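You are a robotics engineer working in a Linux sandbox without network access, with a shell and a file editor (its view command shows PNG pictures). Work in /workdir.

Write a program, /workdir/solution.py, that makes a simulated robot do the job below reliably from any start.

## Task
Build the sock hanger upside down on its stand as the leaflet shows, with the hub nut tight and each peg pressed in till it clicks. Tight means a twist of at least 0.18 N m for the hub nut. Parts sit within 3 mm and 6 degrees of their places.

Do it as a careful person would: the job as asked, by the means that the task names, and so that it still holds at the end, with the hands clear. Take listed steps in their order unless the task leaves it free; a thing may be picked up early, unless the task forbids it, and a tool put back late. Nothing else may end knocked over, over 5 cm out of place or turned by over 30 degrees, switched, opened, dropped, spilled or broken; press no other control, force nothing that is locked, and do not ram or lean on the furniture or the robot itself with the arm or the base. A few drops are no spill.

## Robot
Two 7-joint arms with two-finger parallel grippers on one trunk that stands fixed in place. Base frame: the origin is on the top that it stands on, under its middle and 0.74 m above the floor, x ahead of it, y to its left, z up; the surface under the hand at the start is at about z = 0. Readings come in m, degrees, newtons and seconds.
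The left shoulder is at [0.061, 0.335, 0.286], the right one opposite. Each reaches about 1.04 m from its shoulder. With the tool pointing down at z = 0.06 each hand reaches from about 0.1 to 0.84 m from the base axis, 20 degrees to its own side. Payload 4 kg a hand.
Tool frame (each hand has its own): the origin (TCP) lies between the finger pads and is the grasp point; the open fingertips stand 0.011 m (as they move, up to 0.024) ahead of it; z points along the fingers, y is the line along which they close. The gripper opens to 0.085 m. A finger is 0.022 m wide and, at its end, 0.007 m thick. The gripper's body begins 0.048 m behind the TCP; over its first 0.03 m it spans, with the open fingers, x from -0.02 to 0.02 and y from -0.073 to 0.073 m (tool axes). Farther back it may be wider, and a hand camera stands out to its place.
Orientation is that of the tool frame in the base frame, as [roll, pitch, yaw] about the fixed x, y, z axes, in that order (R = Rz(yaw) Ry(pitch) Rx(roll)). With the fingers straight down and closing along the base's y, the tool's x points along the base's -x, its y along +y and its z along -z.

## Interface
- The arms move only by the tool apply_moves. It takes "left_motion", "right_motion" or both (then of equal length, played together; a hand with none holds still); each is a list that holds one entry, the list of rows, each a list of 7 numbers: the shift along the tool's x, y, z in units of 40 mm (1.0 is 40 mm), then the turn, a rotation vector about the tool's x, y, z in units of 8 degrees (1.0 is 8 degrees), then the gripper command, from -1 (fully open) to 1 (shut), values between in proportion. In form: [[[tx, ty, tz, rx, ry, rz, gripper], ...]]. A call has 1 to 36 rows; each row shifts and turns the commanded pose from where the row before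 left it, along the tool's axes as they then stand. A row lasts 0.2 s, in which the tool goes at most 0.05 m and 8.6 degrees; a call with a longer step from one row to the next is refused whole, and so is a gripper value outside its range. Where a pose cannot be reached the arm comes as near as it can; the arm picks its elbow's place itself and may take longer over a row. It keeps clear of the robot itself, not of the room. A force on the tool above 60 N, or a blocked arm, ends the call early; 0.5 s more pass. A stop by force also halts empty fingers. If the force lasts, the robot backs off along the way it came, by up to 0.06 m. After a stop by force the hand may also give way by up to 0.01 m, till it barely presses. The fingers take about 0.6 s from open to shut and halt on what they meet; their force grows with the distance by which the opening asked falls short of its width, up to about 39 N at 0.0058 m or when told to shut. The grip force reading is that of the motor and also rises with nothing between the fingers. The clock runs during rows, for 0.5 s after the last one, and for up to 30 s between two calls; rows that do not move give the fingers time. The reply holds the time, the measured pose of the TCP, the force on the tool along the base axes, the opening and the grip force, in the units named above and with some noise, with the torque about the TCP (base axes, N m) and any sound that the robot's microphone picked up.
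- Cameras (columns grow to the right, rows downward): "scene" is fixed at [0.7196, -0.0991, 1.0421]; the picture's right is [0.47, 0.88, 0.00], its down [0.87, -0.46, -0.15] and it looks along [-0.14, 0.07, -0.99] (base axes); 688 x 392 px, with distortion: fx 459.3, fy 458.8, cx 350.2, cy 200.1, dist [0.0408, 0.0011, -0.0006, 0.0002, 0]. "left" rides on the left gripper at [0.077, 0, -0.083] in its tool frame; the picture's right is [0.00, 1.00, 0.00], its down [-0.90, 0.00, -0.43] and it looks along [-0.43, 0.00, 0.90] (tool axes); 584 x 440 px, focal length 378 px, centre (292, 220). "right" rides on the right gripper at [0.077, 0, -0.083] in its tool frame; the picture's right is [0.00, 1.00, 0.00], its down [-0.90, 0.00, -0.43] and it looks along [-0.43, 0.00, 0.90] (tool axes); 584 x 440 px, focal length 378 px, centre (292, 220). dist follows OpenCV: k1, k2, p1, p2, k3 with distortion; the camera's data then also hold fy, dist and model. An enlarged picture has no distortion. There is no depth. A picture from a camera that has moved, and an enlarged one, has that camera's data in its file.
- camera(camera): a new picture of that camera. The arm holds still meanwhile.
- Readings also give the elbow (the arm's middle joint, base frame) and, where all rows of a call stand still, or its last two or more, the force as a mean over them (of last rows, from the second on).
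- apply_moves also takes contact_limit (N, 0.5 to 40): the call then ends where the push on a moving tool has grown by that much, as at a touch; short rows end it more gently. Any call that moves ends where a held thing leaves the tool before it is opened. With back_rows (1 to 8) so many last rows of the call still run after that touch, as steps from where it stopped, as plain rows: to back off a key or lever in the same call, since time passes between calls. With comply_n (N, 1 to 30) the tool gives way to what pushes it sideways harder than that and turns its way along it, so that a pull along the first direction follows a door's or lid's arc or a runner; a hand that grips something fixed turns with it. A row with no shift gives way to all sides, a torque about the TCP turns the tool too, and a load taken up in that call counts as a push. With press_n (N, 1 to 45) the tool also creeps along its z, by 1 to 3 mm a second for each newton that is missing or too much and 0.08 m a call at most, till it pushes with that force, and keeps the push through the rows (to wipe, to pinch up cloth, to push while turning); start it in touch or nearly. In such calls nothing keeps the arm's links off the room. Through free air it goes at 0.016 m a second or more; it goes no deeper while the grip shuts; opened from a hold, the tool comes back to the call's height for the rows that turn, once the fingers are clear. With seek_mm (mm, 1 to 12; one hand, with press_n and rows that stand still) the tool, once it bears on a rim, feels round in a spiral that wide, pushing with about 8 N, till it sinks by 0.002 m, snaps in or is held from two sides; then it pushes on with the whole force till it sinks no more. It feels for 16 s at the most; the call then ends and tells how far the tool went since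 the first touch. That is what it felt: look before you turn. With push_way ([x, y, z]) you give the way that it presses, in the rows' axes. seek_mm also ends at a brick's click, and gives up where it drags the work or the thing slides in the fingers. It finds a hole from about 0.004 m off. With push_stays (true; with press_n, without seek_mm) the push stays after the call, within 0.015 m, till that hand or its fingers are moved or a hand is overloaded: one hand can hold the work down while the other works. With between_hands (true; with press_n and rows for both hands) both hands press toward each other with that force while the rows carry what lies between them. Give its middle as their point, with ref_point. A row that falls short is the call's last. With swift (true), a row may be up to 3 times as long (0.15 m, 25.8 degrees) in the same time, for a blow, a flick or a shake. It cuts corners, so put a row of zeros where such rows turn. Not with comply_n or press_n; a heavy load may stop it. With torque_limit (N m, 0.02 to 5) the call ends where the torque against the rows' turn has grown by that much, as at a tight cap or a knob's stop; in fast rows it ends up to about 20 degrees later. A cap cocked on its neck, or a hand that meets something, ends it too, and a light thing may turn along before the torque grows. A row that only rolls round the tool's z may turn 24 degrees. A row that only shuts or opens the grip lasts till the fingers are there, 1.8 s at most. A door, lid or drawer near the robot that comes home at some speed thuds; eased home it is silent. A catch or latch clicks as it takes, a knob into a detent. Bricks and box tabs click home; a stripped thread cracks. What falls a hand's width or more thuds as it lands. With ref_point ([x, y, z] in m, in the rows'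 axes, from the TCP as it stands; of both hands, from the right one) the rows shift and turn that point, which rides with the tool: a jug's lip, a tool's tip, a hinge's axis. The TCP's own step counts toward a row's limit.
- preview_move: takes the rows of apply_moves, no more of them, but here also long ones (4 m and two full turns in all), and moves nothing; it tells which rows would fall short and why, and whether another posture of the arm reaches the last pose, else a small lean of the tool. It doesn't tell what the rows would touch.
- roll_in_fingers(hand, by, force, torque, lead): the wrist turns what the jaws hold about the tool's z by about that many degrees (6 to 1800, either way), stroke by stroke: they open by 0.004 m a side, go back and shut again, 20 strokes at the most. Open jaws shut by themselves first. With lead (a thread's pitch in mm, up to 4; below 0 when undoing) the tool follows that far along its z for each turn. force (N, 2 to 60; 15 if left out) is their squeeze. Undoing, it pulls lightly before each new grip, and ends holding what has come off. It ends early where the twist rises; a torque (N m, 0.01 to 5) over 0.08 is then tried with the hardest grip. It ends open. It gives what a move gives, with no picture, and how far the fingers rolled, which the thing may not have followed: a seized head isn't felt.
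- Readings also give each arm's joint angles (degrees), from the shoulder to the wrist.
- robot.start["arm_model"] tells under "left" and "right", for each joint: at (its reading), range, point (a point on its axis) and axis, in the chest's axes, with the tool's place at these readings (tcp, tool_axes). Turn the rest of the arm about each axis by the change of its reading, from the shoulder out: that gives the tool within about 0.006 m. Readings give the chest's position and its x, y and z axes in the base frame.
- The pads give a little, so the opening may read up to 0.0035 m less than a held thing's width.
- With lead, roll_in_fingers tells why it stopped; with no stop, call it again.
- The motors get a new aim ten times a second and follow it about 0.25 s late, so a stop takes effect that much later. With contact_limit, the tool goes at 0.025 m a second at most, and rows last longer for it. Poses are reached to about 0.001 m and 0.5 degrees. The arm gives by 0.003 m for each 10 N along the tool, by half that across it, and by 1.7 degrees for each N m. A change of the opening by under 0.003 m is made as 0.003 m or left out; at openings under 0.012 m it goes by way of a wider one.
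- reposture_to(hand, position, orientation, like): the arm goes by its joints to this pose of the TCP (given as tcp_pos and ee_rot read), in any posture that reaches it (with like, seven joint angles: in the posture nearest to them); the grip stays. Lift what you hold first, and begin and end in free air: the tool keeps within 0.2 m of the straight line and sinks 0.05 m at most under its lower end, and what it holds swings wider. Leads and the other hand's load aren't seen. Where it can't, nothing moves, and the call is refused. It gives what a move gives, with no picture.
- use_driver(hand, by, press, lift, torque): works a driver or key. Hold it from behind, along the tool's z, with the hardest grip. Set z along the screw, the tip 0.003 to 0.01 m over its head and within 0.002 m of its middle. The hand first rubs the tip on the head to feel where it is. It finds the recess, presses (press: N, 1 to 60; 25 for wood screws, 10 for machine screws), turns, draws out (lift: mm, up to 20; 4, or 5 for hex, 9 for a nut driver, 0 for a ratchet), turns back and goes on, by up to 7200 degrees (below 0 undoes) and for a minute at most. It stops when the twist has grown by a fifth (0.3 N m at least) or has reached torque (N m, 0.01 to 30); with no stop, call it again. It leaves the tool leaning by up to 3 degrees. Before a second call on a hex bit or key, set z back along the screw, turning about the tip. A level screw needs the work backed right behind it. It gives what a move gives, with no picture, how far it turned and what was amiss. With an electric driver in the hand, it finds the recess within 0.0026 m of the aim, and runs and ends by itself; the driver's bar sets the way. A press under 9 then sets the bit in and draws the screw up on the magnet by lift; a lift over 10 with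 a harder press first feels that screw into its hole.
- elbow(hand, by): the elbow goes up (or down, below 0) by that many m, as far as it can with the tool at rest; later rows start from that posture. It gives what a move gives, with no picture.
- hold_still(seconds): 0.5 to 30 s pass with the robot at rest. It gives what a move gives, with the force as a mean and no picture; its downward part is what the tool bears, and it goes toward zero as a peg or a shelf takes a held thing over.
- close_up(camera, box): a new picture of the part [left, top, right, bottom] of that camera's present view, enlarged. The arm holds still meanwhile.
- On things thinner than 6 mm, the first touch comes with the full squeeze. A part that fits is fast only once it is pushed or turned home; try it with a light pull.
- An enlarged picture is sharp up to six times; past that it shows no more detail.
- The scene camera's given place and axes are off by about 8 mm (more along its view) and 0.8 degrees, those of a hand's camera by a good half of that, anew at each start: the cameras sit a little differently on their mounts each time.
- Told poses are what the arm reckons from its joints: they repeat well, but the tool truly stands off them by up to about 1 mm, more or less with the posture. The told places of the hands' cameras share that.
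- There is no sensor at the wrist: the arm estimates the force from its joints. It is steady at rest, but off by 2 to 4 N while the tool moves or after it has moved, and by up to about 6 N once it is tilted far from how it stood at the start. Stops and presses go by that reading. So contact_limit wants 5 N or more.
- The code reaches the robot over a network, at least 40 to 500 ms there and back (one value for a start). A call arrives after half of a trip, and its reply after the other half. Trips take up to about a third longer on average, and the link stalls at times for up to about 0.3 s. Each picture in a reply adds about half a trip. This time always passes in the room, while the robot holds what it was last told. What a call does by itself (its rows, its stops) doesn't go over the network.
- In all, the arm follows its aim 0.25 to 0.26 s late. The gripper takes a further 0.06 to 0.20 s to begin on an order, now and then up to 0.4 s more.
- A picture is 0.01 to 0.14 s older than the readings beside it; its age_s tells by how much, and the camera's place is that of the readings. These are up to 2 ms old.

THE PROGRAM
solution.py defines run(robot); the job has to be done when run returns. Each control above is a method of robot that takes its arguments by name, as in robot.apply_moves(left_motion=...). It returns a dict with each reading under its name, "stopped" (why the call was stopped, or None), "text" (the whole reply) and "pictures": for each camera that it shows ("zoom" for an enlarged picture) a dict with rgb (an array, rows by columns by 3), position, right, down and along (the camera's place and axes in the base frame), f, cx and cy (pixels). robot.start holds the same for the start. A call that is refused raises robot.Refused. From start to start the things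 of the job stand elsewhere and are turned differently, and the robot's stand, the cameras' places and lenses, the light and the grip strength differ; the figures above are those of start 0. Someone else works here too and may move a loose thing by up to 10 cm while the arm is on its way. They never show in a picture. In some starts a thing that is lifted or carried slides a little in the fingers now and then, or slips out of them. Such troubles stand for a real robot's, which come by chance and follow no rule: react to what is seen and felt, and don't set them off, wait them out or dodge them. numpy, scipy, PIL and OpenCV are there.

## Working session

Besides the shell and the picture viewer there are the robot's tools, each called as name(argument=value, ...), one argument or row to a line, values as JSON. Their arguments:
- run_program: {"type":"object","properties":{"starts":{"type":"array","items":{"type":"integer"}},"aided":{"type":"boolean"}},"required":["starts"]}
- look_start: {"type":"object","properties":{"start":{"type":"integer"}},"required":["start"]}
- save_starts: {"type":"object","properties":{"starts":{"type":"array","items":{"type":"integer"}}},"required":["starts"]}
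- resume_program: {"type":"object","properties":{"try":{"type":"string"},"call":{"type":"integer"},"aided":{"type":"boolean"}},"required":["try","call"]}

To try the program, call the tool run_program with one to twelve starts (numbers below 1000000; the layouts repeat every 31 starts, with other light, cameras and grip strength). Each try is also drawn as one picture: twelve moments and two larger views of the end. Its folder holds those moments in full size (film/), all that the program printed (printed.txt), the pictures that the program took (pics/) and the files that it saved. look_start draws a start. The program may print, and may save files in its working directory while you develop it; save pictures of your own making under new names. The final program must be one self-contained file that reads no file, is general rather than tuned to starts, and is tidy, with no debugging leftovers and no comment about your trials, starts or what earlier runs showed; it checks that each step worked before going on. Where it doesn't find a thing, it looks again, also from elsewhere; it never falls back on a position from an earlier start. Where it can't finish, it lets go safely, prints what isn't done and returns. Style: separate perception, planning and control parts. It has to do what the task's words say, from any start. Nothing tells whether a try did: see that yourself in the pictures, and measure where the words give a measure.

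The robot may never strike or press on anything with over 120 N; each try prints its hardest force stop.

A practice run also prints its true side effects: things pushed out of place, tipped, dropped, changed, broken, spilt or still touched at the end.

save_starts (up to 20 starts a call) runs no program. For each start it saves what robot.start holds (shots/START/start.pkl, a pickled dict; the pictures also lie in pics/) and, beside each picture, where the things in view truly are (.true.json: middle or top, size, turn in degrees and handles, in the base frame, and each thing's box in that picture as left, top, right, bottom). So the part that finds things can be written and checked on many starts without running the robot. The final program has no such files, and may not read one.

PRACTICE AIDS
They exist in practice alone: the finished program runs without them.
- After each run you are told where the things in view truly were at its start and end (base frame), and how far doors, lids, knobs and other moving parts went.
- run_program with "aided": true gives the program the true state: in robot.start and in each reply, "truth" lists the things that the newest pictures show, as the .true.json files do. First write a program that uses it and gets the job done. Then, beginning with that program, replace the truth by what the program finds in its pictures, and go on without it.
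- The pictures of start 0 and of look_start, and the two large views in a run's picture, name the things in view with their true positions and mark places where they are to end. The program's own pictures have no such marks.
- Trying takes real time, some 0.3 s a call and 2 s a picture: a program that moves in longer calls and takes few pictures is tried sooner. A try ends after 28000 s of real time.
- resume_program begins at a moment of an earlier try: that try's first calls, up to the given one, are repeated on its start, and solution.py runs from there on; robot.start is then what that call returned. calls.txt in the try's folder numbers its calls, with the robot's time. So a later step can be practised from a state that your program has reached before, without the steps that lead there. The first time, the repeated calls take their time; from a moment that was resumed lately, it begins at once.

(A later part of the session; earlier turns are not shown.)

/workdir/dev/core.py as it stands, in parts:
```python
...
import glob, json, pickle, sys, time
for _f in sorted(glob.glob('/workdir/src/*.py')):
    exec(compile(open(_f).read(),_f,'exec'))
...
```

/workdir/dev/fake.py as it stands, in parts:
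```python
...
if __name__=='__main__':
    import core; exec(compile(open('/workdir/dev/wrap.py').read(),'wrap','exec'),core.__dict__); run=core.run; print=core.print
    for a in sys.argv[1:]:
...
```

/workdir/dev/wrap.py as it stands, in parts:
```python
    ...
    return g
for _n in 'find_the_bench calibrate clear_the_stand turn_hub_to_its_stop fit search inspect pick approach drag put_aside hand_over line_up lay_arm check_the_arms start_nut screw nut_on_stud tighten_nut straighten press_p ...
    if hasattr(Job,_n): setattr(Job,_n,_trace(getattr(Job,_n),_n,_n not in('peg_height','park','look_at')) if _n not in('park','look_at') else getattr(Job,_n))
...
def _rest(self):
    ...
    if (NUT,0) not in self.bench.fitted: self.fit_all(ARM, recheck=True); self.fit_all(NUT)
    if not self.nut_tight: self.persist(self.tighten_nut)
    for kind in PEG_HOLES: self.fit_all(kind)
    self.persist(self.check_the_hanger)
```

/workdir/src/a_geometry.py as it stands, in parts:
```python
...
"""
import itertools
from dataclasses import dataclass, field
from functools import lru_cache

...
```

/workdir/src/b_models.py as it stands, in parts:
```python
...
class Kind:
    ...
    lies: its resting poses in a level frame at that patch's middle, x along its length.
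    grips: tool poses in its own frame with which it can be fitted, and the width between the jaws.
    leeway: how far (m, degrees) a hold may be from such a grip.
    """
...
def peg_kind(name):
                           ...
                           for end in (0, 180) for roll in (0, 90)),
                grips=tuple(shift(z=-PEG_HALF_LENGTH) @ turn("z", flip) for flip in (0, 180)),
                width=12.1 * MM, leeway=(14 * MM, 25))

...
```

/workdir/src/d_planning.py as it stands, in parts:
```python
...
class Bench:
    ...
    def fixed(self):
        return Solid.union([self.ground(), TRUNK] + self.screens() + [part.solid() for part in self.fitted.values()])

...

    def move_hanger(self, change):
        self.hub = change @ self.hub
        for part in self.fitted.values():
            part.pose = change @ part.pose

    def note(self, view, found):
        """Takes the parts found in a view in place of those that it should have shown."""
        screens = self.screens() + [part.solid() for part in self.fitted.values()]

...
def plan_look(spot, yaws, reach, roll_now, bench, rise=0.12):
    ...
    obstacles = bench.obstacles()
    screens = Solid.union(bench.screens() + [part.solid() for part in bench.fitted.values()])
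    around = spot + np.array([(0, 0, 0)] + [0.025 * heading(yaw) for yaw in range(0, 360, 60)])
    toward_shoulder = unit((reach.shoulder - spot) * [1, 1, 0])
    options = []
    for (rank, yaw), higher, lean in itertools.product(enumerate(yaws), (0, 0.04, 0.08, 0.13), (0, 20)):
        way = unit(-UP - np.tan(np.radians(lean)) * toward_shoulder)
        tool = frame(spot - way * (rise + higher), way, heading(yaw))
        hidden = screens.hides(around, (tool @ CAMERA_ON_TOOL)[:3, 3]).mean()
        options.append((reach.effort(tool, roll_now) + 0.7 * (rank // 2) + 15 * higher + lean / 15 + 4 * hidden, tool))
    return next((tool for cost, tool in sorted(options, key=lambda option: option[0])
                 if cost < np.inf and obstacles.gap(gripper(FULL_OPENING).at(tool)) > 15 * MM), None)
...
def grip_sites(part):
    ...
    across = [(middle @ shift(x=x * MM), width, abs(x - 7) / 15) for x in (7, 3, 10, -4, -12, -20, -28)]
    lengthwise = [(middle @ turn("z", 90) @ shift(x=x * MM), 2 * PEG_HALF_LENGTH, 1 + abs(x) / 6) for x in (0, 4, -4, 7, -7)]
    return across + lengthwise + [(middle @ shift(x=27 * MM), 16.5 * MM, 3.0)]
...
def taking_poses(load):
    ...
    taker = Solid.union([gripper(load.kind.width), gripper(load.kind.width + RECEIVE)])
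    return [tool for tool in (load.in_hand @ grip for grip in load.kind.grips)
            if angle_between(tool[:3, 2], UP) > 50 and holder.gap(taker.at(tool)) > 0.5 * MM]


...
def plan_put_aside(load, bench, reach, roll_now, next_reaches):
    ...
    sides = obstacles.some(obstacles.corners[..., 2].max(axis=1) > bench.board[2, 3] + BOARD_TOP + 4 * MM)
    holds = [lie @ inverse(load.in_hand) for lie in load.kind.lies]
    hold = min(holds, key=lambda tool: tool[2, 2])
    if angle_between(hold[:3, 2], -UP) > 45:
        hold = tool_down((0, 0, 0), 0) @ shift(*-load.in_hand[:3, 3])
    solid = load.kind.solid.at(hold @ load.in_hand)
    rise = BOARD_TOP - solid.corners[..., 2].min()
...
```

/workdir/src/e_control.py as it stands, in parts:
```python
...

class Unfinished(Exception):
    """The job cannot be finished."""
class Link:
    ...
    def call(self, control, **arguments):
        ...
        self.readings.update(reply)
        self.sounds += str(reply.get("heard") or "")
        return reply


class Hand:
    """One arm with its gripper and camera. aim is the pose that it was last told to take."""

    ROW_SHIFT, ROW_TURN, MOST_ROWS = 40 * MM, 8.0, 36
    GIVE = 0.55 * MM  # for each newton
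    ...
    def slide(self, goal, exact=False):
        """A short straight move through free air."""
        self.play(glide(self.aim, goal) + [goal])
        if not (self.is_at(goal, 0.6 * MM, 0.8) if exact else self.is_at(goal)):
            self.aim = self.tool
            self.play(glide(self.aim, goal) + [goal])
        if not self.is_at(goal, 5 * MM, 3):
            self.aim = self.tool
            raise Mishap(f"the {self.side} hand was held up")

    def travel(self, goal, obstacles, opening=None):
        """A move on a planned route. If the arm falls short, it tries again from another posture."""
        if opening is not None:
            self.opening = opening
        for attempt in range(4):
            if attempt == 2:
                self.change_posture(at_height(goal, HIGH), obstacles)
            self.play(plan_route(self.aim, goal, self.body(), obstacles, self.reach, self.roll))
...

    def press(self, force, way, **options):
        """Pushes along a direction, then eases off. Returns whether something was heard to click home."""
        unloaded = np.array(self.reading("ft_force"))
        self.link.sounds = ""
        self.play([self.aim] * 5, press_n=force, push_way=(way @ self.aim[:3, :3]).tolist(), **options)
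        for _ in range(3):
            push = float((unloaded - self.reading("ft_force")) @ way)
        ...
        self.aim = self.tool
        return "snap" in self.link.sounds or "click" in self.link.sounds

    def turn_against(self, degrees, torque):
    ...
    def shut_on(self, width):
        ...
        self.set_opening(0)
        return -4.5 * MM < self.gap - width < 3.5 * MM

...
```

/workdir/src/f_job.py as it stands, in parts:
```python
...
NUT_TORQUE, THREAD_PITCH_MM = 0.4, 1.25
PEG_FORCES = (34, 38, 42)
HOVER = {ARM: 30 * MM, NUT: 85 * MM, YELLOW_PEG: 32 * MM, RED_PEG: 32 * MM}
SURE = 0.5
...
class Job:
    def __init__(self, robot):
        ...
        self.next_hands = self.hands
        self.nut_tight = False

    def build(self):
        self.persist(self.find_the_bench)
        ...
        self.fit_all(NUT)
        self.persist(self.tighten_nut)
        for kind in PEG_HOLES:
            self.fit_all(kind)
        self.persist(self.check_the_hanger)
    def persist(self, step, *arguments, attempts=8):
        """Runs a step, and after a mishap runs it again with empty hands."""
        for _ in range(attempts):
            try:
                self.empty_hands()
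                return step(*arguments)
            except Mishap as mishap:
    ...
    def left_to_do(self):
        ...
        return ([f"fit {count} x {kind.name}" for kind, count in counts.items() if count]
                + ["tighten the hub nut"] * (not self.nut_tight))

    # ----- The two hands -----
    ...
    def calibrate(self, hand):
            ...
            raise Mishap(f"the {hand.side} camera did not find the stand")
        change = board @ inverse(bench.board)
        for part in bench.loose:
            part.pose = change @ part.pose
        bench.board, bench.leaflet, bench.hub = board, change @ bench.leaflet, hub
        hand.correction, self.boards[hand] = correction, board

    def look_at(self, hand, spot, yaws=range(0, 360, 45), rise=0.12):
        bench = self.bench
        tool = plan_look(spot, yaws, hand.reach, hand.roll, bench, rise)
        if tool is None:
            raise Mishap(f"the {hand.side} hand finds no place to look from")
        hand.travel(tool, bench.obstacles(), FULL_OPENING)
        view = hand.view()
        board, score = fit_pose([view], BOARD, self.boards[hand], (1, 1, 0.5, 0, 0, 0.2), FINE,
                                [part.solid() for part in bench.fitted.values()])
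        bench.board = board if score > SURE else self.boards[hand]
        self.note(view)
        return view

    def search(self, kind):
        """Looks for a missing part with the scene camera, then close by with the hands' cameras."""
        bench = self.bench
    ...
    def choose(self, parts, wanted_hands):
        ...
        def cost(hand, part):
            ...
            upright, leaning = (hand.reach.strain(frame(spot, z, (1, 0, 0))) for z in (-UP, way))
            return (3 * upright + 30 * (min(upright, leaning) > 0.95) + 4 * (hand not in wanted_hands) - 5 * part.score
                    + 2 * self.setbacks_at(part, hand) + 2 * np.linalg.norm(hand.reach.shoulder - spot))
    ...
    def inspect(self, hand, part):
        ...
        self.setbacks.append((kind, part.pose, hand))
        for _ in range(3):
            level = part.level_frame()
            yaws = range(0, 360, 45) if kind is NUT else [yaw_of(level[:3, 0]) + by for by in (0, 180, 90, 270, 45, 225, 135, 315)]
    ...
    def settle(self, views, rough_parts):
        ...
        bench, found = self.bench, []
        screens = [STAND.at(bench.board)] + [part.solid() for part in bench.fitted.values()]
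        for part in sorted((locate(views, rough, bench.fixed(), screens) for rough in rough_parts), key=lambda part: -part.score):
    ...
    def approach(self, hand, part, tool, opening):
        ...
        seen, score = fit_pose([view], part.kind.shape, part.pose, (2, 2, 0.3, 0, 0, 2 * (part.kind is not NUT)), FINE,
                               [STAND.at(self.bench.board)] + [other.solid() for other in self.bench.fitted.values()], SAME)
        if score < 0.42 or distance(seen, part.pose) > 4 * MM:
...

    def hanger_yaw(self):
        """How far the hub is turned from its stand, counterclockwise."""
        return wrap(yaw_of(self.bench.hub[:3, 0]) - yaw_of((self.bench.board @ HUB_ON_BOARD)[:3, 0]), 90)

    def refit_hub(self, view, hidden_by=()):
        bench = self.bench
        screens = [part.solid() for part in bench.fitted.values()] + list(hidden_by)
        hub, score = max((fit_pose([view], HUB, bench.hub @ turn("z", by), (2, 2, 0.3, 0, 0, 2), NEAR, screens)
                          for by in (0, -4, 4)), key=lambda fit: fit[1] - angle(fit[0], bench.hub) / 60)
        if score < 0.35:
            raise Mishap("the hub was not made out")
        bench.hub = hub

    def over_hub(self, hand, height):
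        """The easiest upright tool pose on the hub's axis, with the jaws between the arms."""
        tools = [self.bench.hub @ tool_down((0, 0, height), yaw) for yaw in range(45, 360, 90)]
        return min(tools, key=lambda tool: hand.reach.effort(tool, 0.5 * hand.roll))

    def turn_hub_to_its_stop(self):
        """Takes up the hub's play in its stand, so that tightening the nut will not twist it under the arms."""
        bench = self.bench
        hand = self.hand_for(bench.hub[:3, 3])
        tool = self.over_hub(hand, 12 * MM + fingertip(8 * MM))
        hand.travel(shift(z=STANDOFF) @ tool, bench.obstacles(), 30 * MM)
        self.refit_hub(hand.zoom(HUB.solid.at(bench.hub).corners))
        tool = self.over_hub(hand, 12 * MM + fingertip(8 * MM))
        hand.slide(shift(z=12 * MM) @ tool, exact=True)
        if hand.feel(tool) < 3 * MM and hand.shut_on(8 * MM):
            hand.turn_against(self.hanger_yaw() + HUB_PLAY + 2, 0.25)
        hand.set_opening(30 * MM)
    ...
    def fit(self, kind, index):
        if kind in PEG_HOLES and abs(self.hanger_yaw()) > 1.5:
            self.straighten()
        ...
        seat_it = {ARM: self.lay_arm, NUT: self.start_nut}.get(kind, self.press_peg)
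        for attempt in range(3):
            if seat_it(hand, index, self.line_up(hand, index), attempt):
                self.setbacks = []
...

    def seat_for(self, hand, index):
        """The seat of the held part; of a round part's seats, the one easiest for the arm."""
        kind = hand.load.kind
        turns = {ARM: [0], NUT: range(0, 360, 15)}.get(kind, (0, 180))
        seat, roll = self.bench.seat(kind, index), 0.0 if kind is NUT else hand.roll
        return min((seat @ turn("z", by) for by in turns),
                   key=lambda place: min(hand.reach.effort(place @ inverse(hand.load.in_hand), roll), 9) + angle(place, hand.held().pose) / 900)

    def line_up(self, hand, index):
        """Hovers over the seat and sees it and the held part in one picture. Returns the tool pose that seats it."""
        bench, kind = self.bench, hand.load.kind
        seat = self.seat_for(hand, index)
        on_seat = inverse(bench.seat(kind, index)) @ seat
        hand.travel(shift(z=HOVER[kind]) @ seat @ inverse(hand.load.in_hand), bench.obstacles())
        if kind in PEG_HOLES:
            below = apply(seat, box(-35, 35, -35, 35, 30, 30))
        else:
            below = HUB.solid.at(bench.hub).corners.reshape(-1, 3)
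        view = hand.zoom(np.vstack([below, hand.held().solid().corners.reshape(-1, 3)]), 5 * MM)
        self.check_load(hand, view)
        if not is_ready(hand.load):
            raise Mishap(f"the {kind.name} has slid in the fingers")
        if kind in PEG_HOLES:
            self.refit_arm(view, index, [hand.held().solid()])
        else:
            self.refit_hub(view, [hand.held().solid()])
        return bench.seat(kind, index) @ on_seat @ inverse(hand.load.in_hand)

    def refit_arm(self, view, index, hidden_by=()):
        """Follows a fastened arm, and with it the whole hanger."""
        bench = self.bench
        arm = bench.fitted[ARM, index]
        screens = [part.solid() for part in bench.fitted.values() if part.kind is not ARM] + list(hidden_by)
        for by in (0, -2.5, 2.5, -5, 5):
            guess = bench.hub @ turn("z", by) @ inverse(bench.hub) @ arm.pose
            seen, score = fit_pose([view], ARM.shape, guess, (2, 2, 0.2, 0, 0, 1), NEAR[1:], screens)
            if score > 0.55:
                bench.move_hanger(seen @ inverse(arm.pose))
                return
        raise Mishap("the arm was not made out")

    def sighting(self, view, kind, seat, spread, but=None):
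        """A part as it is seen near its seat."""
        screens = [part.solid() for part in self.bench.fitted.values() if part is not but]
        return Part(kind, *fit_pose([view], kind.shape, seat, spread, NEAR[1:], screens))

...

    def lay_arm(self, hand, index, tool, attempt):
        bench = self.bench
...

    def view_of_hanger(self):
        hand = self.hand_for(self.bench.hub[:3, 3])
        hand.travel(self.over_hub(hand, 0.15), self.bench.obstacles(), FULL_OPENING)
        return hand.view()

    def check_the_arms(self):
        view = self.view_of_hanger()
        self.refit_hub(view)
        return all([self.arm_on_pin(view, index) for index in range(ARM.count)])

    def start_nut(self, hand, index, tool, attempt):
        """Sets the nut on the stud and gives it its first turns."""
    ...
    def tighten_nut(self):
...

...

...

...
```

```bash
cd /workdir; grep -ho "heard=.*" runs/01*/trace.txt | cut -c1-100 | sort | uniq -c | sort -rn | head -12
cat > /tmp/edit1.py <<'EOF'
import re
def sub(path, old, new, count=1):
    s = open(path).read()
    assert s.count(old) >= 1, (path, old)
    assert count != 1 or s.count(old) == 1, (path, old, s.count(old))
    open(path, 'w').write(s.replace(old, new))
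B, C, D, E, F = ['/workdir/src/' + n for n in ('b_models.py', 'c_perception.py', 'd_planning.py', 'e_control.py', 'f_job.py')]
EOF
cat > /tmp/e2.py <<'EOF'
exec(open('/tmp/edit1.py').read())
sub(B, '''                grips=tuple(shift(z=-PEG_HALF_LENGTH) @ turn("z", flip) for flip in (0, 180)),
                width=12.1 * MM, leeway=(14 * MM, 25))''', '''                grips=tuple(shift(z=depth * MM) @ turn("z", flip)
                            for depth in (-33.5, -27, -37.5, -41.5, -20, -8) for flip in (0, 180)),
                width=12.1 * MM, leeway=(12 * MM, 40))''')
sub(B, '''    grips: tool poses in its own frame with which it can be fitted, and the width between the jaws.
''', '''    grips: tool poses in its own frame with which it can be fitted, the best first.
    width: its width between the jaws in such a grip.
''')
sub(D, '''    return [tool for tool in (load.in_hand @ grip for grip in load.kind.grips)
            if angle_between(tool[:3, 2], UP) > 50 and holder.gap(taker.at(tool)) > 0.5 * MM]
''', '''    options = []
    for tool in (load.in_hand @ grip for grip in load.kind.grips):
        if (angle_between(tool[:3, 2], UP) > 50 and all(angle(tool, option) > 1 for option in options)
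                and holder.gap(taker.at(tool)) > 0.5 * MM):
            options.append(tool)
    return options
''')
sub(D, '2 * PEG_HALF_LENGTH, 1 + abs(x) / 6)', '2 * PEG_HALF_LENGTH, 5 + abs(x) / 6)')
sub(D, '''    holds = [lie @ inverse(load.in_hand) for lie in load.kind.lies]
    hold = min(holds, key=lambda tool: tool[2, 2])
    if angle_between(hold[:3, 2], -UP) > 45:
        hold = tool_down((0, 0, 0), 0) @ shift(*-load.in_hand[:3, 3])
''', '''    hold = min((lie @ inverse(load.in_hand) for lie in load.kind.lies), key=lambda tool: tool[2, 2])
    if angle_between(hold[:3, 2], -UP) > 45:
        # A part that is held end on is set down aslant, so that it comes to lie flat.
        holds = [tool_down((0, 0, 0), 0) @ turn("y", by) @ shift(*-load.in_hand[:3, 3]) for by in (-45, 45)]
        hold = min(holds, key=lambda tool: np.ptp(load.kind.solid.at(tool @ load.in_hand).corners[..., 2])
                   - 0.005 * tool[2, 0])
''')
sub(D, '''    def move_hanger(self, change):
        self.hub = change @ self.hub
        for part in self.fitted.values():
            part.pose = change @ part.pose
''', '''    def hanger_yaw(self):
        """How far the hub is turned from its stand, counterclockwise."""
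        return wrap(yaw_of(self.hub[:3, 0]) - yaw_of((self.board @ HUB_ON_BOARD)[:3, 0]), 90)

    def fitted_solids(self, but=()):
        return [part.solid() for part in self.fitted.values() if part.kind not in but and part not in but]

    def move_board(self, change):
        self.board = change @ self.board
        for part in self.loose:
            part.pose = change @ part.pose

    def move_hanger(self, change):
        self.hub = change @ self.hub
        for part in self.fitted.values():
            part.pose = change @ part.pose

    def move_arms(self, places):
        """Takes the fastened arms, by their numbers, to the given places; the rest of the hanger follows."""
        changes = [inverse(self.hub) @ place @ inverse(self.fitted[ARM, index].pose) @ self.hub
                   for index, place in places.items()]
        self.move_hanger(self.hub @ twist(np.mean([untwist(change) for change in changes], axis=0)) @ inverse(self.hub))
        for index, place in places.items():
            change = place @ inverse(self.fitted[ARM, index].pose)
            for kind in (ARM, *PEG_HOLES):
                if (kind, index) in self.fitted:
                    self.fitted[kind, index].pose = change @ self.fitted[kind, index].pose
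''')
sub(D, 'Solid.union([self.ground(), TRUNK] + self.screens() + [part.solid() for part in self.fitted.values()])', 'Solid.union([self.ground(), TRUNK] + self.screens() + self.fitted_solids())')
sub(D, 'screens = self.screens() + [part.solid() for part in self.fitted.values()]', 'screens = self.screens() + self.fitted_solids()')
sub(D, 'Solid.union(bench.screens() + [part.solid() for part in bench.fitted.values()])', 'Solid.union(bench.screens() + bench.fitted_solids())')

sub(E, '''class Unfinished(Exception):''', '''class Lost(Mishap):
    """The hanger does not show where it was thought to be."""


class Unfinished(Exception):''')
sub(E, '''        self.sounds += str(reply.get("heard") or "")
        return reply
''', '''        self.sounds += str(reply.get("heard") or "")
        return reply

    def heard_click(self):
        """Whether something has clicked home since this was last asked."""
        sounds, self.sounds = self.sounds, ""
        return "snap" in sounds or "click" in sounds
''')
sub(E, '''        self.play(glide(self.aim, goal) + [goal])
        if not (self.is_at(goal, 0.6 * MM, 0.8) if exact else self.is_at(goal)):
            self.aim = self.tool
            self.play(glide(self.aim, goal) + [goal])
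        if not self.is_at(goal, 5 * MM, 3):
            self.aim = self.tool
            raise''', '''        for _ in range(3 if exact else 2):
            self.play(glide(self.aim, goal) + [goal])
            if self.is_at(goal, 0.6 * MM, 0.8) if exact else self.is_at(goal):
                return
            self.aim = self.tool
        if not self.is_at(goal, 5 * MM, 3):
            raise''')
sub(E, '''    def press(self, force, way, **options):
        """Pushes along a direction, then eases off. Returns whether something was heard to click home."""
        unloaded = np.array(self.reading("ft_force"))
        self.link.sounds = ""
        self.play([self.aim] * 5, press_n=force, push_way=(way @ self.aim[:3, :3]).tolist(), **options)
''', '''    def press(self, force, way):
        """Pushes along a direction, then eases off. Returns whether something was heard to click home."""
        unloaded = np.array(self.reading("ft_force"))
        self.play([self.aim] * 8, press_n=force, push_way=(way @ self.aim[:3, :3]).tolist())
''')
sub(E, '''        return "snap" in self.link.sounds or "click" in self.link.sounds
''', '''        return self.link.heard_click()
''')
sub(E, 'return -4.5 * MM < self.gap - width < 3.5 * MM', 'return abs(self.gap - width) < 3.5 * MM + 0.1 * width')

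sub(F, 'PEG_FORCES = (34, 38, 42)\n', '''PEG_FORCES = (36, 44)
PROBES_MM = ((0, 0), (-1.5, 0), (1.5, 0), (0, 1.4), (0, -1.4), (3, 0), (-3, 0))
''')
sub(F, '''        self.nut_tight = False

''', '''        self.nut_tight, self.unclicked = False, []

''')
sub(F, '''        for _ in range(attempts):
            try:
                self.empty_hands()
                return''', '''        last = None
        for _ in range(attempts):
            try:
                self.empty_hands()
                if isinstance(last, Lost):
                    self.take_stock()
                return''')
sub(F, '''                + ["tighten the hub nut"] * (not self.nut_tight))''', '''                + ["tighten the hub nut"] * (not self.nut_tight)
                + [f"press {kind.name} {index + 1} in till it clicks" for kind, index in self.unclicked])''')
sub(F, '''        change = board @ inverse(bench.board)
        for part in bench.loose:
            part.pose = change @ part.pose
        bench.board, bench.leaflet, bench.hub = board, change @ bench.leaflet, hub
        hand.correction, self.boards[hand] = correction, board
''', '''        change = board @ inverse(bench.board)
        bench.move_board(change)
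        bench.leaflet, bench.hub = change @ bench.leaflet, hub
        hand.correction, self.boards[hand] = correction, board

    def take_stock(self):
        """Finds the board and the hanger again, in case they have been pushed."""
        bench = self.bench
        hand, view = self.view_of_hanger(0.2)
        rough = search_pose(view, BOARD, self.boards[hand], 30 * MM, 2 * MM, (0, -2, 2), bench.fitted_solids())
        board, score = fit_pose([view], BOARD, rough, (2, 2, 0.5, 0, 0, 1), NEAR, bench.fitted_solids())
        if score > SURE:
            change = board @ inverse(self.boards[hand])
            bench.move_board(change)
            self.boards = {who: change @ place for who, place in self.boards.items()}
        quarters = wrap(yaw_of(bench.hub[:3, 0]) - yaw_of((bench.board @ HUB_ON_BOARD)[:3, 0])) - bench.hanger_yaw()
        shape, but = (CROSS, [ARM]) if (NUT, 0) in bench.fitted else (HUB, [])
        hub = search_pose(view, shape, bench.board @ HUB_ON_BOARD @ turn("z", quarters), 4 * MM, 1 * MM,
                          range(-6, 7), bench.fitted_solids(but))
        bench.move_hanger(hub @ inverse(bench.hub))
''')
sub(F, '''(1, 1, 0.5, 0, 0, 0.2), FINE,
                                [part.solid() for part in bench.fitted.values()])''', '(1, 1, 0.5, 0, 0, 0.2), FINE, bench.fitted_solids())')
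sub(F, '- 5 * part.score', '- 10 * part.score')
sub(F, 'screens = [STAND.at(bench.board)] + [part.solid() for part in bench.fitted.values()]', 'screens = [STAND.at(bench.board)] + bench.fitted_solids()')
sub(F, '[STAND.at(self.bench.board)] + [other.solid() for other in self.bench.fitted.values()], SAME)', '[STAND.at(self.bench.board)] + self.bench.fitted_solids(), SAME)')
sub(F, '''    def hanger_yaw(self):
        """How far the hub is turned from its stand, counterclockwise."""
        return wrap(yaw_of(self.bench.hub[:3, 0]) - yaw_of((self.bench.board @ HUB_ON_BOARD)[:3, 0]), 90)

''', '')
sub(F, 'screens = [part.solid() for part in bench.fitted.values()] + list(hidden_by)', 'screens = bench.fitted_solids() + list(hidden_by)')
sub(F, 'raise Mishap("the hub was not made out")', 'raise Lost("the hub was not made out")')
sub(F, 'hand.turn_against(self.hanger_yaw() + HUB_PLAY + 2, 0.25)', 'hand.turn_against(bench.hanger_yaw() + HUB_PLAY + 2, 0.25)')
sub(F, '''        if kind in PEG_HOLES and abs(self.hanger_yaw()) > 1.5:''', '''        if kind in PEG_HOLES and abs(self.bench.hanger_yaw()) > 2:''')
s = open(F).read()
a, b = s.index('    def seat_for(self'), s.index('    def sighting(self')
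s = s[:a] + '''    def seat_for(self, hand, index):
        """The seat of the held part; of a round part's seats, the one easiest for the arm."""
        kind, in_hand = hand.load.kind, hand.load.in_hand
        turns = {ARM: [0], NUT: range(0, 360, 15)}.get(kind, (0, 180))
        seats = [self.bench.seat(kind, index) @ turn("z", by) for by in turns]
        seats = [seat for seat in seats if self.has_room(hand, seat @ inverse(in_hand))]
        if not seats:
            raise Mishap(f"the {kind.name} cannot be fitted in this grip")
        roll = 0.0 if kind is NUT else hand.roll
        return min(seats, key=lambda seat: min(hand.reach.effort(seat @ inverse(in_hand), roll), 9)
                   + angle(seat, hand.held().pose) / 900)

    def has_room(self, hand, tool):
        """Whether the fingers keep off the hanger as they press in a peg and let go of it."""
        return hand.load.kind not in PEG_HOLES or all(
            self.bench.fixed().gap(gripper(hand.load.width + more).at(tool)) > 1 * MM for more in (0, RELEASE))

    def line_up(self, hand, index):
        """Hovers over the seat and sees it and the held part in one picture. Returns the tool pose that seats it."""
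        bench, kind = self.bench, hand.load.kind
        seat = self.seat_for(hand, index)
        on_seat = inverse(bench.seat(kind, index)) @ seat
        hand.travel(shift(z=HOVER[kind]) @ seat @ inverse(hand.load.in_hand), bench.obstacles())
        if kind in PEG_HOLES:
            below = apply(seat, box(-35, 35, -35, 35, 30, 30))
        else:
            below = HUB.solid.at(bench.hub).corners.reshape(-1, 3)
        view = hand.zoom(np.vstack([below, hand.held().solid().corners.reshape(-1, 3)]), 5 * MM)
        self.check_load(hand, view)
        if kind in PEG_HOLES:
            self.refit_arms(view, [index], [hand.held().solid()])
        else:
            self.refit_hub(view, [hand.held().solid()])
        tool = bench.seat(kind, index) @ on_seat @ inverse(hand.load.in_hand)
        if not is_ready(hand.load) or not self.has_room(hand, tool):
            raise Mishap(f"the {kind.name} has slid in the fingers")
        return tool

    def refit_arms(self, view, indices, hidden_by=()):
        """Follows some of the fastened arms, and with them the whole hanger."""
        bench, places = self.bench, {}
        screens = bench.fitted_solids(but=[ARM]) + list(hidden_by)
        for index, by in itertools.product(indices, (0, -2.5, 2.5, -5, 5)):
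            if index not in places:
                guess = bench.hub @ turn("z", by) @ inverse(bench.hub) @ bench.fitted[ARM, index].pose
                seen, score = fit_pose([view], ARM.shape, guess, (2, 2, 0.2, 0, 0, 1), NEAR[1:], screens)
                if score > 0.55:
                    places[index] = seen
        if 2 * len(places) < len(indices):
            raise Lost("the arms were not made out")
        bench.move_arms(places)

''' + s[b:]
s = s.replace('''        screens = [part.solid() for part in self.bench.fitted.values() if part is not but]
        return Part(kind, *fit_pose([view], kind.shape, seat, spread, NEAR[1:], screens))''',
 '''        return Part(kind, *fit_pose([view], kind.shape, seat, spread, NEAR[1:], self.bench.fitted_solids([but])))''')
s = s.replace('''    def view_of_hanger(self):
        hand = self.hand_for(self.bench.hub[:3, 3])
        hand.travel(self.over_hub(hand, 0.15), self.bench.obstacles(), FULL_OPENING)
        return hand.view()
''', '''    def view_of_hanger(self, height=0.15):
        hand = self.hand_for(self.bench.hub[:3, 3])
        hand.travel(self.over_hub(hand, height), self.bench.obstacles(), FULL_OPENING)
        return hand, hand.view()
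''')
s = s.replace('''        view = self.view_of_hanger()
        self.refit_hub(view)''', '''        _, view = self.view_of_hanger()
        self.refit_hub(view)''')
s = s.replace('''                print("The hub nut is tight.")
                return self.straighten()
''', '''                print("The hub nut is tight.")
                return
''')
s = s.replace('''        self.persist(self.tighten_nut)
''', '''        self.persist(self.tighten_nut)
        self.persist(self.straighten)
''')
a, b = s.index('    def straighten(self'), s.index('def run(robot)')
s = s[:a] + '''    def straighten(self):
        """Turns the fastened hanger by its nut until the arms lie along the stand."""
        bench = self.bench
        for _ in range(4):
            hand, view = self.view_of_hanger(0.13)
            self.refit_arms(view, range(ARM.count))
            by = bench.hanger_yaw()
            if abs(by) < 1:
                return
            self.straddle_nut(hand)
            if hand.shut_on(NUT.width):
                hand.turn_against(by, 0.15)
                bench.move_hanger(bench.hub @ turn("z", -by) @ inverse(bench.hub))
            hand.release()
            hand.slide(shift(z=STANDOFF) @ hand.aim)

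    def peg_height(self, hand, kind, seat):
        """How far a peg stands above its seat; infinite if none is seen there."""
        view = hand.zoom(kind.solid.at(seat).corners)
        peg = max((self.sighting(view, kind, shift(z=rise * MM) @ seat, (0.8, 0.8, 3, 1, 1, 6)) for rise in (0, 5, 9)),
                  key=lambda peg: peg.score)
        return peg.pose[2, 3] - seat[2, 3] if peg.score > 0.4 else np.inf

    def find_hole(self, hand, tool, seat):
        """Touches down with the stem at and round the hole's place, and ends where it sinks deepest."""
        def touch(probe):
            over = pose(seat[:3, :2] @ probe * MM) @ tool
            hand.slide(shift(z=PEG_STEM + 7 * MM) @ over, exact=True)
            return hand.feel(shift(z=-PEG_STEM) @ over, 2 * PEG_STEM + 4 * MM) - PEG_STEM

        heights = {}
        for probe in PROBES_MM:
            heights[probe] = touch(probe)
            if min(heights.values()) < max(PEG_STEM - 0.6 * MM, max(heights.values()) - 2.5 * MM):
                break
        deepest = min(heights, key=heights.get)
        if deepest != probe:
            touch(deepest)

    def push_on_peg(self, hand, seat):
        """Presses on the end of a standing peg with the shut fingers. Returns whether it clicked."""
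        tool = frame(seat[:3, 3] + (PEG_HALF_LENGTH + fingertip(0)) * UP, -UP, hand.aim[:3, 0])
        hand.travel(shift(z=STANDOFF) @ tool, self.bench.obstacles(), 0.0)
        clicked = hand.feel(shift(z=-3 * MM) @ tool, PEG_STEM + 6 * MM) > 1 * MM and hand.press(PEG_FORCES[-1], -UP)
        hand.slide(shift(z=STANDOFF) @ tool)
        return clicked

    def press_peg(self, hand, index, tool):
        """A peg that has entered its hole is never pulled back, since that would lift the hanger."""
        bench, kind = self.bench, hand.load.kind
        seat = tool @ hand.load.in_hand
        self.link.heard_click()
        self.find_hole(hand, tool, seat)
        clicked = any(hand.press(force, -UP) for force in PEG_FORCES)
        if not clicked and self.peg_height(hand, kind, seat) > 6.5 * MM:
            hand.slide(shift(z=HOVER[kind]) @ tool)
            return False
        hand.release()
        hand.slide(shift(z=40 * MM) @ tool)
        height = self.peg_height(hand, kind, seat)
        if not clicked and height == np.inf:
            bench.loose.append(Part(kind, seat, 0.6))
            raise Mishap(f"the {kind.name} is not in its hole")
        bench.fitted[kind, index] = Part(kind, seat)
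        if not clicked or 3 * MM < height < np.inf:
            if not (self.push_on_peg(hand, seat) or clicked):
                self.unclicked.append((kind, index))
        return True

    def check_the_hanger(self):
        self.straighten()
        _, view = self.view_of_hanger()
        for (kind, index), part in self.bench.fitted.items():
            if self.sighting(view, kind, part.pose, (1.5, 1.5, 1.5, 1, 1, 3), part).score < 0.3:
                print(f"The {kind.name} {index + 1} could not be confirmed in the last picture.")


def run(robot):
    job = Job(robot)
    try:
        job.build()
    except Unfinished as reason:
        print(f"Stopped because {reason}.")
    job.let_go()
    left = job.left_to_do()
    print(f"Not done: {', '.join(left)}." if left else "The sock hanger is built.")
'''
s = s.replace('''        for attempt in range(3):
            if seat_it(hand, index, self.line_up(hand, index), attempt):''', '''        for _ in range(3):
            if seat_it(hand, index, self.line_up(hand, index)):''')
s = s.replace('def lay_arm(self, hand, index, tool, attempt)', 'def lay_arm(self, hand, index, tool)').replace('def start_nut(self, hand, index, tool, attempt)', 'def start_nut(self, hand, index, tool)')
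open(F, 'w').write(s)
sub('/workdir/dev/wrap.py', 'press_peg peg_height check_the_hanger', 'press_peg find_hole push_on_peg take_stock peg_height check_the_hanger')
sub('/workdir/dev/wrap.py', "if not self.nut_tight: self.persist(self.tighten_nut)", "if not self.nut_tight: self.persist(self.tighten_nut)\n    self.persist(self.straighten)")
EOF
cp -r src /tmp/src_bak1; python /tmp/e2.py && grep -n "hanger_yaw" src/*.py && cat dev/core.py | head -30
```

```text
      4 heard=snap stopped in row 5 (right hand)=it sank and bears again, or is held from two sides; the com
      3 heard=snap stopped in row 5 (left hand)=it sank and bears again, or is held from two sides; the comm
      1 heard=thud, thud stopped in row 8 (right hand)=the held thing left the tool; the commanded pose is n
      1 heard=snap
src/d_planning.py:40:    def hanger_yaw(self):
src/f_job.py:169:        quarters = wrap(yaw_of(bench.hub[:3, 0]) - yaw_of((bench.board @ HUB_ON_BOARD)[:3, 0])) - bench.hanger_yaw()
src/f_job.py:410:            hand.turn_against(bench.hanger_yaw() + HUB_PLAY + 2, 0.25)
src/f_job.py:426:        if kind in PEG_HOLES and abs(self.bench.hanger_yaw()) > 2:
src/f_job.py:590:            by = bench.hanger_yaw()
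import os; os.environ.setdefault('OMP_NUM_THREADS','1')
import glob, json, pickle, sys, time
for _f in sorted(glob.glob('/workdir/src/*.py')):
    exec(compile(open(_f).read(),_f,'exec'))
sys.path.insert(0,'/workdir/dev')
from mont import mont
np.set_printoptions(precision=3,suppress=True,linewidth=200)
def load(d): return pickle.load(open('/workdir/runs/'+d+'/log.pkl','rb'))
def shot(i): return pickle.load(open('/workdir/shots/%d/start.pkl'%i,'rb'))
def truth(i): return json.load(open('/workdir/shots/%d/pics/000_scene.true.json'%i))['things']
def true_board(T):
    t=[t for t in T if 'board' in t['name']][0]; return flat_pose(t['centre'][:2]+[0],t['yaw'])
def true_leaflet(T):
    t=[t for t in T if 'leaflet' in t['name']][0]; return flat_pose(t['centre'][:2]+[0],t['yaw'])@shift(y=-.0965)
def img(v): return np.clip(v.tones[:,:,::-1],0,255).astype(np.uint8).copy()
def draw(v,shape,W,im=None,col=(0,255,0),hidden_by=()):
    im=img(v) if im is None else im
    for u in Sight(v,shape,hidden_by).lay_out(inverse(v.pose)@W).round().astype(int): im[u[1],u[0]]=col
    return im
def draw_solid(v,solid,im,col=(255,0,255)):
    for c in v.project(solid.corners): cv2.polylines(im,[cv2.convexHull(np.clip(c,-1e4,1e4).astype(np.int32))],True,col,1)
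    return im
COL={ARM:(255,255,0),NUT:(255,255,255),YELLOW_PEG:(0,255,255),RED_PEG:(0,0,255)}
def draw_parts(v,parts,im):
    for p in parts:
        l,w=p.kind.footprint
        u=v.project(apply(p.pose,[(l/2,w/2,0),(-l/2,w/2,0),(-l/2,-w/2,0),(l/2,-w/2,0)])).round().astype(np.int32)
        cv2.polylines(im,[u],True,COL[p.kind],1); cv2.putText(im,'%d'%(p.score*100),tuple(map(int,u[0])),0,.4,(0,255,0),1)
    return im
def tool_of(r,n): return pose(r[n+'_tcp_pos'],Rotation.from_euler('xyz',r[n+'_ee_rot'],degrees=True).as_matrix())
```

```bash
cd /workdir; cat > /tmp/e3.py <<'EOF'
exec(open('/tmp/edit1.py').read())
s = open(F).read()
a, b = s.index('    def peg_height(self'), s.index('    def find_hole(self')
s = s[:a] + '''    def peg_height(self, hand, kind, index):
        """How far a peg stands above its seat; infinite if none is seen there."""
        seat = self.bench.seat(kind, index)
        view = hand.zoom(apply(seat, np.vstack([PEG_BODY, box(-30, 30, -30, 30, 30, 30)])))
        with suppress(Lost):
            self.refit_arms(view, [index], [kind.solid.at(seat)])
        seat = self.bench.seat(kind, index)
        peg = max((self.sighting(view, kind, shift(z=rise * MM) @ seat, (0.4, 0.4, 3, 1, 1, 6)) for rise in (0, 5, 9)),
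                  key=lambda peg: peg.score)
        return peg.pose[2, 3] - seat[2, 3] if peg.score > 0.4 else np.inf

''' + s[b:]
a, b = s.index('    def press_peg(self'), s.index('    def check_the_hanger(self')
s = s[:a] + '''    def press_peg(self, hand, index, tool):
        """Presses the held peg home. Once in its hole it is not pulled back, as that would lift the hanger."""
        bench, kind = self.bench, hand.load.kind
        self.link.heard_click()
        self.find_hole(hand, tool, bench.seat(kind, index))
        clicked = any(hand.press(force, -UP) for force in PEG_FORCES)
        if not clicked and self.peg_height(hand, kind, index) > 6.5 * MM:
            hand.slide(shift(z=HOVER[kind]) @ tool)
            return False
        overlap = apply(inverse(hand.load.in_hand), fingertip(kind.width) * UP)[2] + PEG_HALF_LENGTH
        hand.release()
        hand.slide(shift(z=overlap + 16 * MM) @ tool)
        height = self.peg_height(hand, kind, index)
        peg = Part(kind, bench.seat(kind, index), 0.6)
        if not clicked and height == np.inf:
            bench.loose.append(peg)
            raise Mishap(f"the {kind.name} is not in its hole")
        bench.fitted[kind, index] = peg
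        if not clicked or 3 * MM < height < np.inf:
            clicked = self.push_on_peg(hand, peg.pose) or clicked
        if not clicked:
            self.unclicked.append((kind, index))
        return True

''' + s[b:]
open(F, 'w').write(s)
sub('/workdir/src/a_geometry.py', 'import itertools\n', 'import itertools\nfrom contextlib import suppress\n')
EOF
python /tmp/e3.py; cd dev; (timeout 550 python fake.py 3 5t > /tmp/f1.txt 2>&1 &) ; timeout 550 python fake.py 1t 11t > /tmp/f2.txt 2>&1; sleep 5; grep -v Fitted /tmp/f1.txt /tmp/f2.txt | cut -d: -f2- | cut -c1-160
```

```text
[0 0s] ==== start 1t
[58 103s]    ** call 58 moved arm
[60 106s] Trying again: the fingers missed the arm.
[74 131s]    ** call 74 moved yellow peg
[143 238s] Trying again: the right hand missed the hub nut.
[182 409s] The hub nut is tight.
[211 452s]    ** call 211 slid
[235 493s]    ** call 235 slid
[236 495s]    ** call 236 dropped yellow peg
[238 499s] Trying again: the right hand missed the yellow peg.
[247 519s] Trying again: the yellow peg had to be drawn clear first.
[264 544s]    ** call 264 slid
[329 654s]    ** call 329 moved red peg
[345 681s]    ** call 345 dropped red peg
[346 689s] Trying again: the red peg slipped out of the left hand.
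[359 704s]    ** call 359 slid
[382 741s]    ** call 382 slid
[400 780s] Trying again: the red peg is not where it was seen.
[456 873s] The yellow peg 1 could not be confirmed in the last picture.
[457 876s] The sock hanger is built.
calls 457, t 876, cpu 92
[457 876s] calls 457 t 876 cpu 54 pics 118 seated 13
[457 876s] ==== start 11t
[28 58s] Trying again: the yellow peg had to be drawn clear first.
[29 58s]    !! call 29 left gripper hits walls by 10 mm
[29 58s]    !! call 29 left gripper hits walls by 3 mm
[35 73s] Trying again: the yellow peg had to be drawn clear first.
[46 97s]    ** call 46 dropped yellow peg
[46 99s] Trying again: the yellow peg slipped out of the left hand.
[70 135s]    ** call 70 dropped arm
[70 141s] Trying again: the arm slipped out of the right hand.
[129 222s]    !! call 129 right q7 -180
[129 222s]    !! call 129 right q7 -180
[131 228s]    !! call 131 right q7 -180
[131 228s]    !! call 131 right q7 -180
[133 231s]    !! call 133 right q7 -180
[134 232s]    !! call 134 right q7 -180
[134 232s]    !! call 134 right q7 -180
[171 396s] The hub nut is tight.
[199 435s]    ** call 199 slid
[201 441s]    ** call 201 slid
[202 441s]    !! call 202 right load hits arm0
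[202 441s]    !! call 202 right load hits arm0
[204 444s]    !! call 204 right load hits arm0
[204 444s]    !! call 204 right load hits arm0
[204 444s]    !! call 204 right load hits arm0
[204 444s]    !! call 204 right load hits arm0
[204 444s]    !! call 204 right load hits arm0
[204 444s]    !! call 204 right load hits arm0
[204 444s]    !! call 204 right load hits arm0
[204 444s]    !! call 204 right load hits arm0
[205 447s]    !! call 205 right load hits arm0
[205 447s]    !! call 205 right load hits arm0
[205 447s]    !! call 205 right load hits arm0
[205 447s]    !! call 205 right load hits arm0
[205 447s]    !! call 205 right load hits arm0
[205 447s]    !! call 205 right load hits arm0
[205 447s]    !! call 205 right load hits arm0
[205 447s]    !! call 205 right load hits arm0
[210 452s]    !! call 210 right load hits arm0
[210 452s]    !! call 210 right load hits arm0
[212 455s]    !! call 212 right load hits arm0
[212 455s]    !! call 212 right load hits arm0
[212 455s]    !! call 212 right load hits arm0
[212 455s]    !! call 212 right load hits arm0
[212 455s]    !! call 212 right load hits arm0
[212 455s]    !! call 212 right load hits arm0
[212 455s]    !! call 212 right load hits arm0
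[212 455s]    !! call 212 right load hits arm0
[213 457s]    !! call 213 right load hits arm0
[213 457s]    !! call 213 right load hits arm0
[213 457s]    !! call 213 right load hits arm0
[213 457s]    !! call 213 right load hits arm0
[213 457s]    !! call 213 right load hits arm0
[213 457s]    !! call 213 right load hits arm0
[213 457s]    !! call 213 right load hits arm0
[213 457s]    !! call 213 right load hits arm0
[218 462s]    !! call 218 right load hits arm0
[218 462s]    !! call 218 right load hits arm0
[220 466s]    ** call 220 slid
[220 466s]    !! call 220 right load hits walls
[220 466s]    !! call 220 right load hits arm0
[220 466s]    !! call 220 right load hits walls
[220 466s]    !! call 220 right load hits arm0
[220 466s]    !! call 220 right load hits walls
[220 466s]    !! call 220 right load hits arm0
[220 466s]    !! call 220 right load hits walls
[220 466s]    !! call 220 right load hits arm0
[220 466s]    !! call 220 right load hits walls
[220 466s]    !! call 220 right load hits arm0
[220 466s]    !! call 220 right load hits walls
[220 466s]    !! call 220 right load hits arm0
[220 466s]    !! call 220 right load hits walls
[220 466s]    !! call 220 right load hits arm0
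[220 466s]    !! call 220 right load hits walls
[220 466s]    !! call 220 right load hits arm0
[221 468s]    !! call 221 right load hits walls
[221 468s]    !! call 221 right load hits arm0
[221 468s]    !! call 221 right load hits walls
[221 468s]    !! call 221 right load hits arm0
[221 468s]    !! call 221 right load hits walls
[221 468s]    !! call 221 right load hits arm0
[221 468s]    !! call 221 right load hits walls
[221 468s]    !! call 221 right load hits arm0
[221 468s]    !! call 221 right load hits walls
[221 468s]    !! call 221 right load hits arm0
[221 468s]    !! call 221 right load hits walls
[221 468s]    !! call 221 right load hits arm0
[221 468s]    !! call 221 right load hits walls
[221 468s]    !! call 221 right load hits arm0
[221 468s]    !! call 221 right load hits walls
[221 468s]    !! call 221 right load hits arm0
[225 473s] Trying again: the yellow peg is not in its hole.
[235 484s]    ** call 235 dropped yellow peg
[235 488s] Trying again: the yellow peg slipped out of the right hand.
[249 507s]    ** call 249 moved yellow peg
[294 585s] Trying again: the yellow peg is not where it was seen.
[353 679s] Trying again: no loose yellow peg was found.
[367 702s]    ** call 367 moved yellow peg
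[410 785s]    ** call 410 slid
[433 824s]    ** call 433 moved red peg
[463 878s]    ** call 463 moved red peg
[486 913s]    ** call 486 slid
[506 950s] The sock hanger is built.
calls 506, t 950, cpu 114
[506 950s] calls 506 t 950 cpu 70 pics 142 seated 13
```

```bash
cd /workdir; sleep 60; grep -v "Fitted\|load hits arm" /tmp/f1.txt | uniq | cut -c1-160 | head -50; cat > /tmp/e4.py <<'EOF'
exec(open('/tmp/edit1.py').read())
sub(E, '''        if opening is not None:
            self.opening = opening
''', '''        if opening is not None:
            if abs(opening - self.gap) > 3 * MM and obstacles.gap(gripper(opening).at(self.aim)) < 4 * MM:
                self.slide(self.aim @ shift(z=-50 * MM))
            self.opening = opening
''')
EOF
python /tmp/e4.py; dev/build.sh
```

```text
[0 0s] ==== start 3
[156 343s] The hub nut is tight.
[374 705s] The sock hanger is built.
calls 374, t 705, cpu 69
[374 705s] calls 374 t 705 cpu 40 pics 97 seated 13
[374 705s] ==== start 5t
[30 51s]    ** call 30 dropped hub nut
[30 52s] Trying again: the hub nut slipped out of the left hand.
[31 52s]    ** call 31 moved hub nut
[48 84s] Trying again: the hub nut is not where it was seen.
[66 106s]    ** call 66 dropped arm
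[66 107s] Trying again: the arm slipped out of the right hand.
[83 132s]    ** call 83 moved hub nut
[92 148s]    ** call 92 slid
[108 168s]    ** call 108 slid
[124 192s]    ** call 124 moved yellow peg
[125 193s]    !! call 125 right q7 -188
[127 195s]    !! call 127 right q7 -188
[129 199s]    !! call 129 right q7 -188
[130 199s]    !! call 130 right q7 -188
[132 201s]    !! call 132 right q7 -181
[144 219s] Trying again: the hub nut needs another grip.
[182 388s] The hub nut is tight.
[208 423s]    ** call 208 dropped yellow peg
[210 426s] Trying again: the right hand missed the yellow peg.
[247 484s]    ** call 247 slid
[274 535s]    ** call 274 dropped yellow peg
[274 535s] Trying again: the yellow peg does not sit in the left hand as it should.
[275 542s] Trying again: the yellow peg slipped out of the left hand.
[294 574s]    ** call 294 dropped yellow peg
[294 578s] Trying again: the yellow peg slipped out of the right hand.
[298 584s] Trying again: the yellow peg is not where it was seen.
[301 586s] Trying again: the yellow peg is not where it was seen.
[305 595s] Trying again: the yellow peg is not where it was seen.
[315 620s]    !! call 315 right load hits yellow peg6
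[316 621s]    ** call 316 moved yellow peg
[344 675s]    ** call 344 slid
[353 693s]    ** call 353 dropped yellow peg
[353 693s] Trying again: the yellow peg does not sit in the right hand as it should.
[354 699s] Trying again: the yellow peg slipped out of the right hand.
[356 700s]    ** call 356 moved yellow peg
[358 703s] Trying again: the yellow peg is not where it was seen.
[364 710s]    ** call 364 moved yellow peg
[365 714s] Trying again: the yellow peg has moved.
[366 714s]    !! call 366 left strain
[378 732s]    ** call 378 slid
[380 735s]    ** call 380 slid
[410 792s]    ** call 410 slid
[433 832s]    ** call 433 slid
[439 842s]    ** call 439 slid
```

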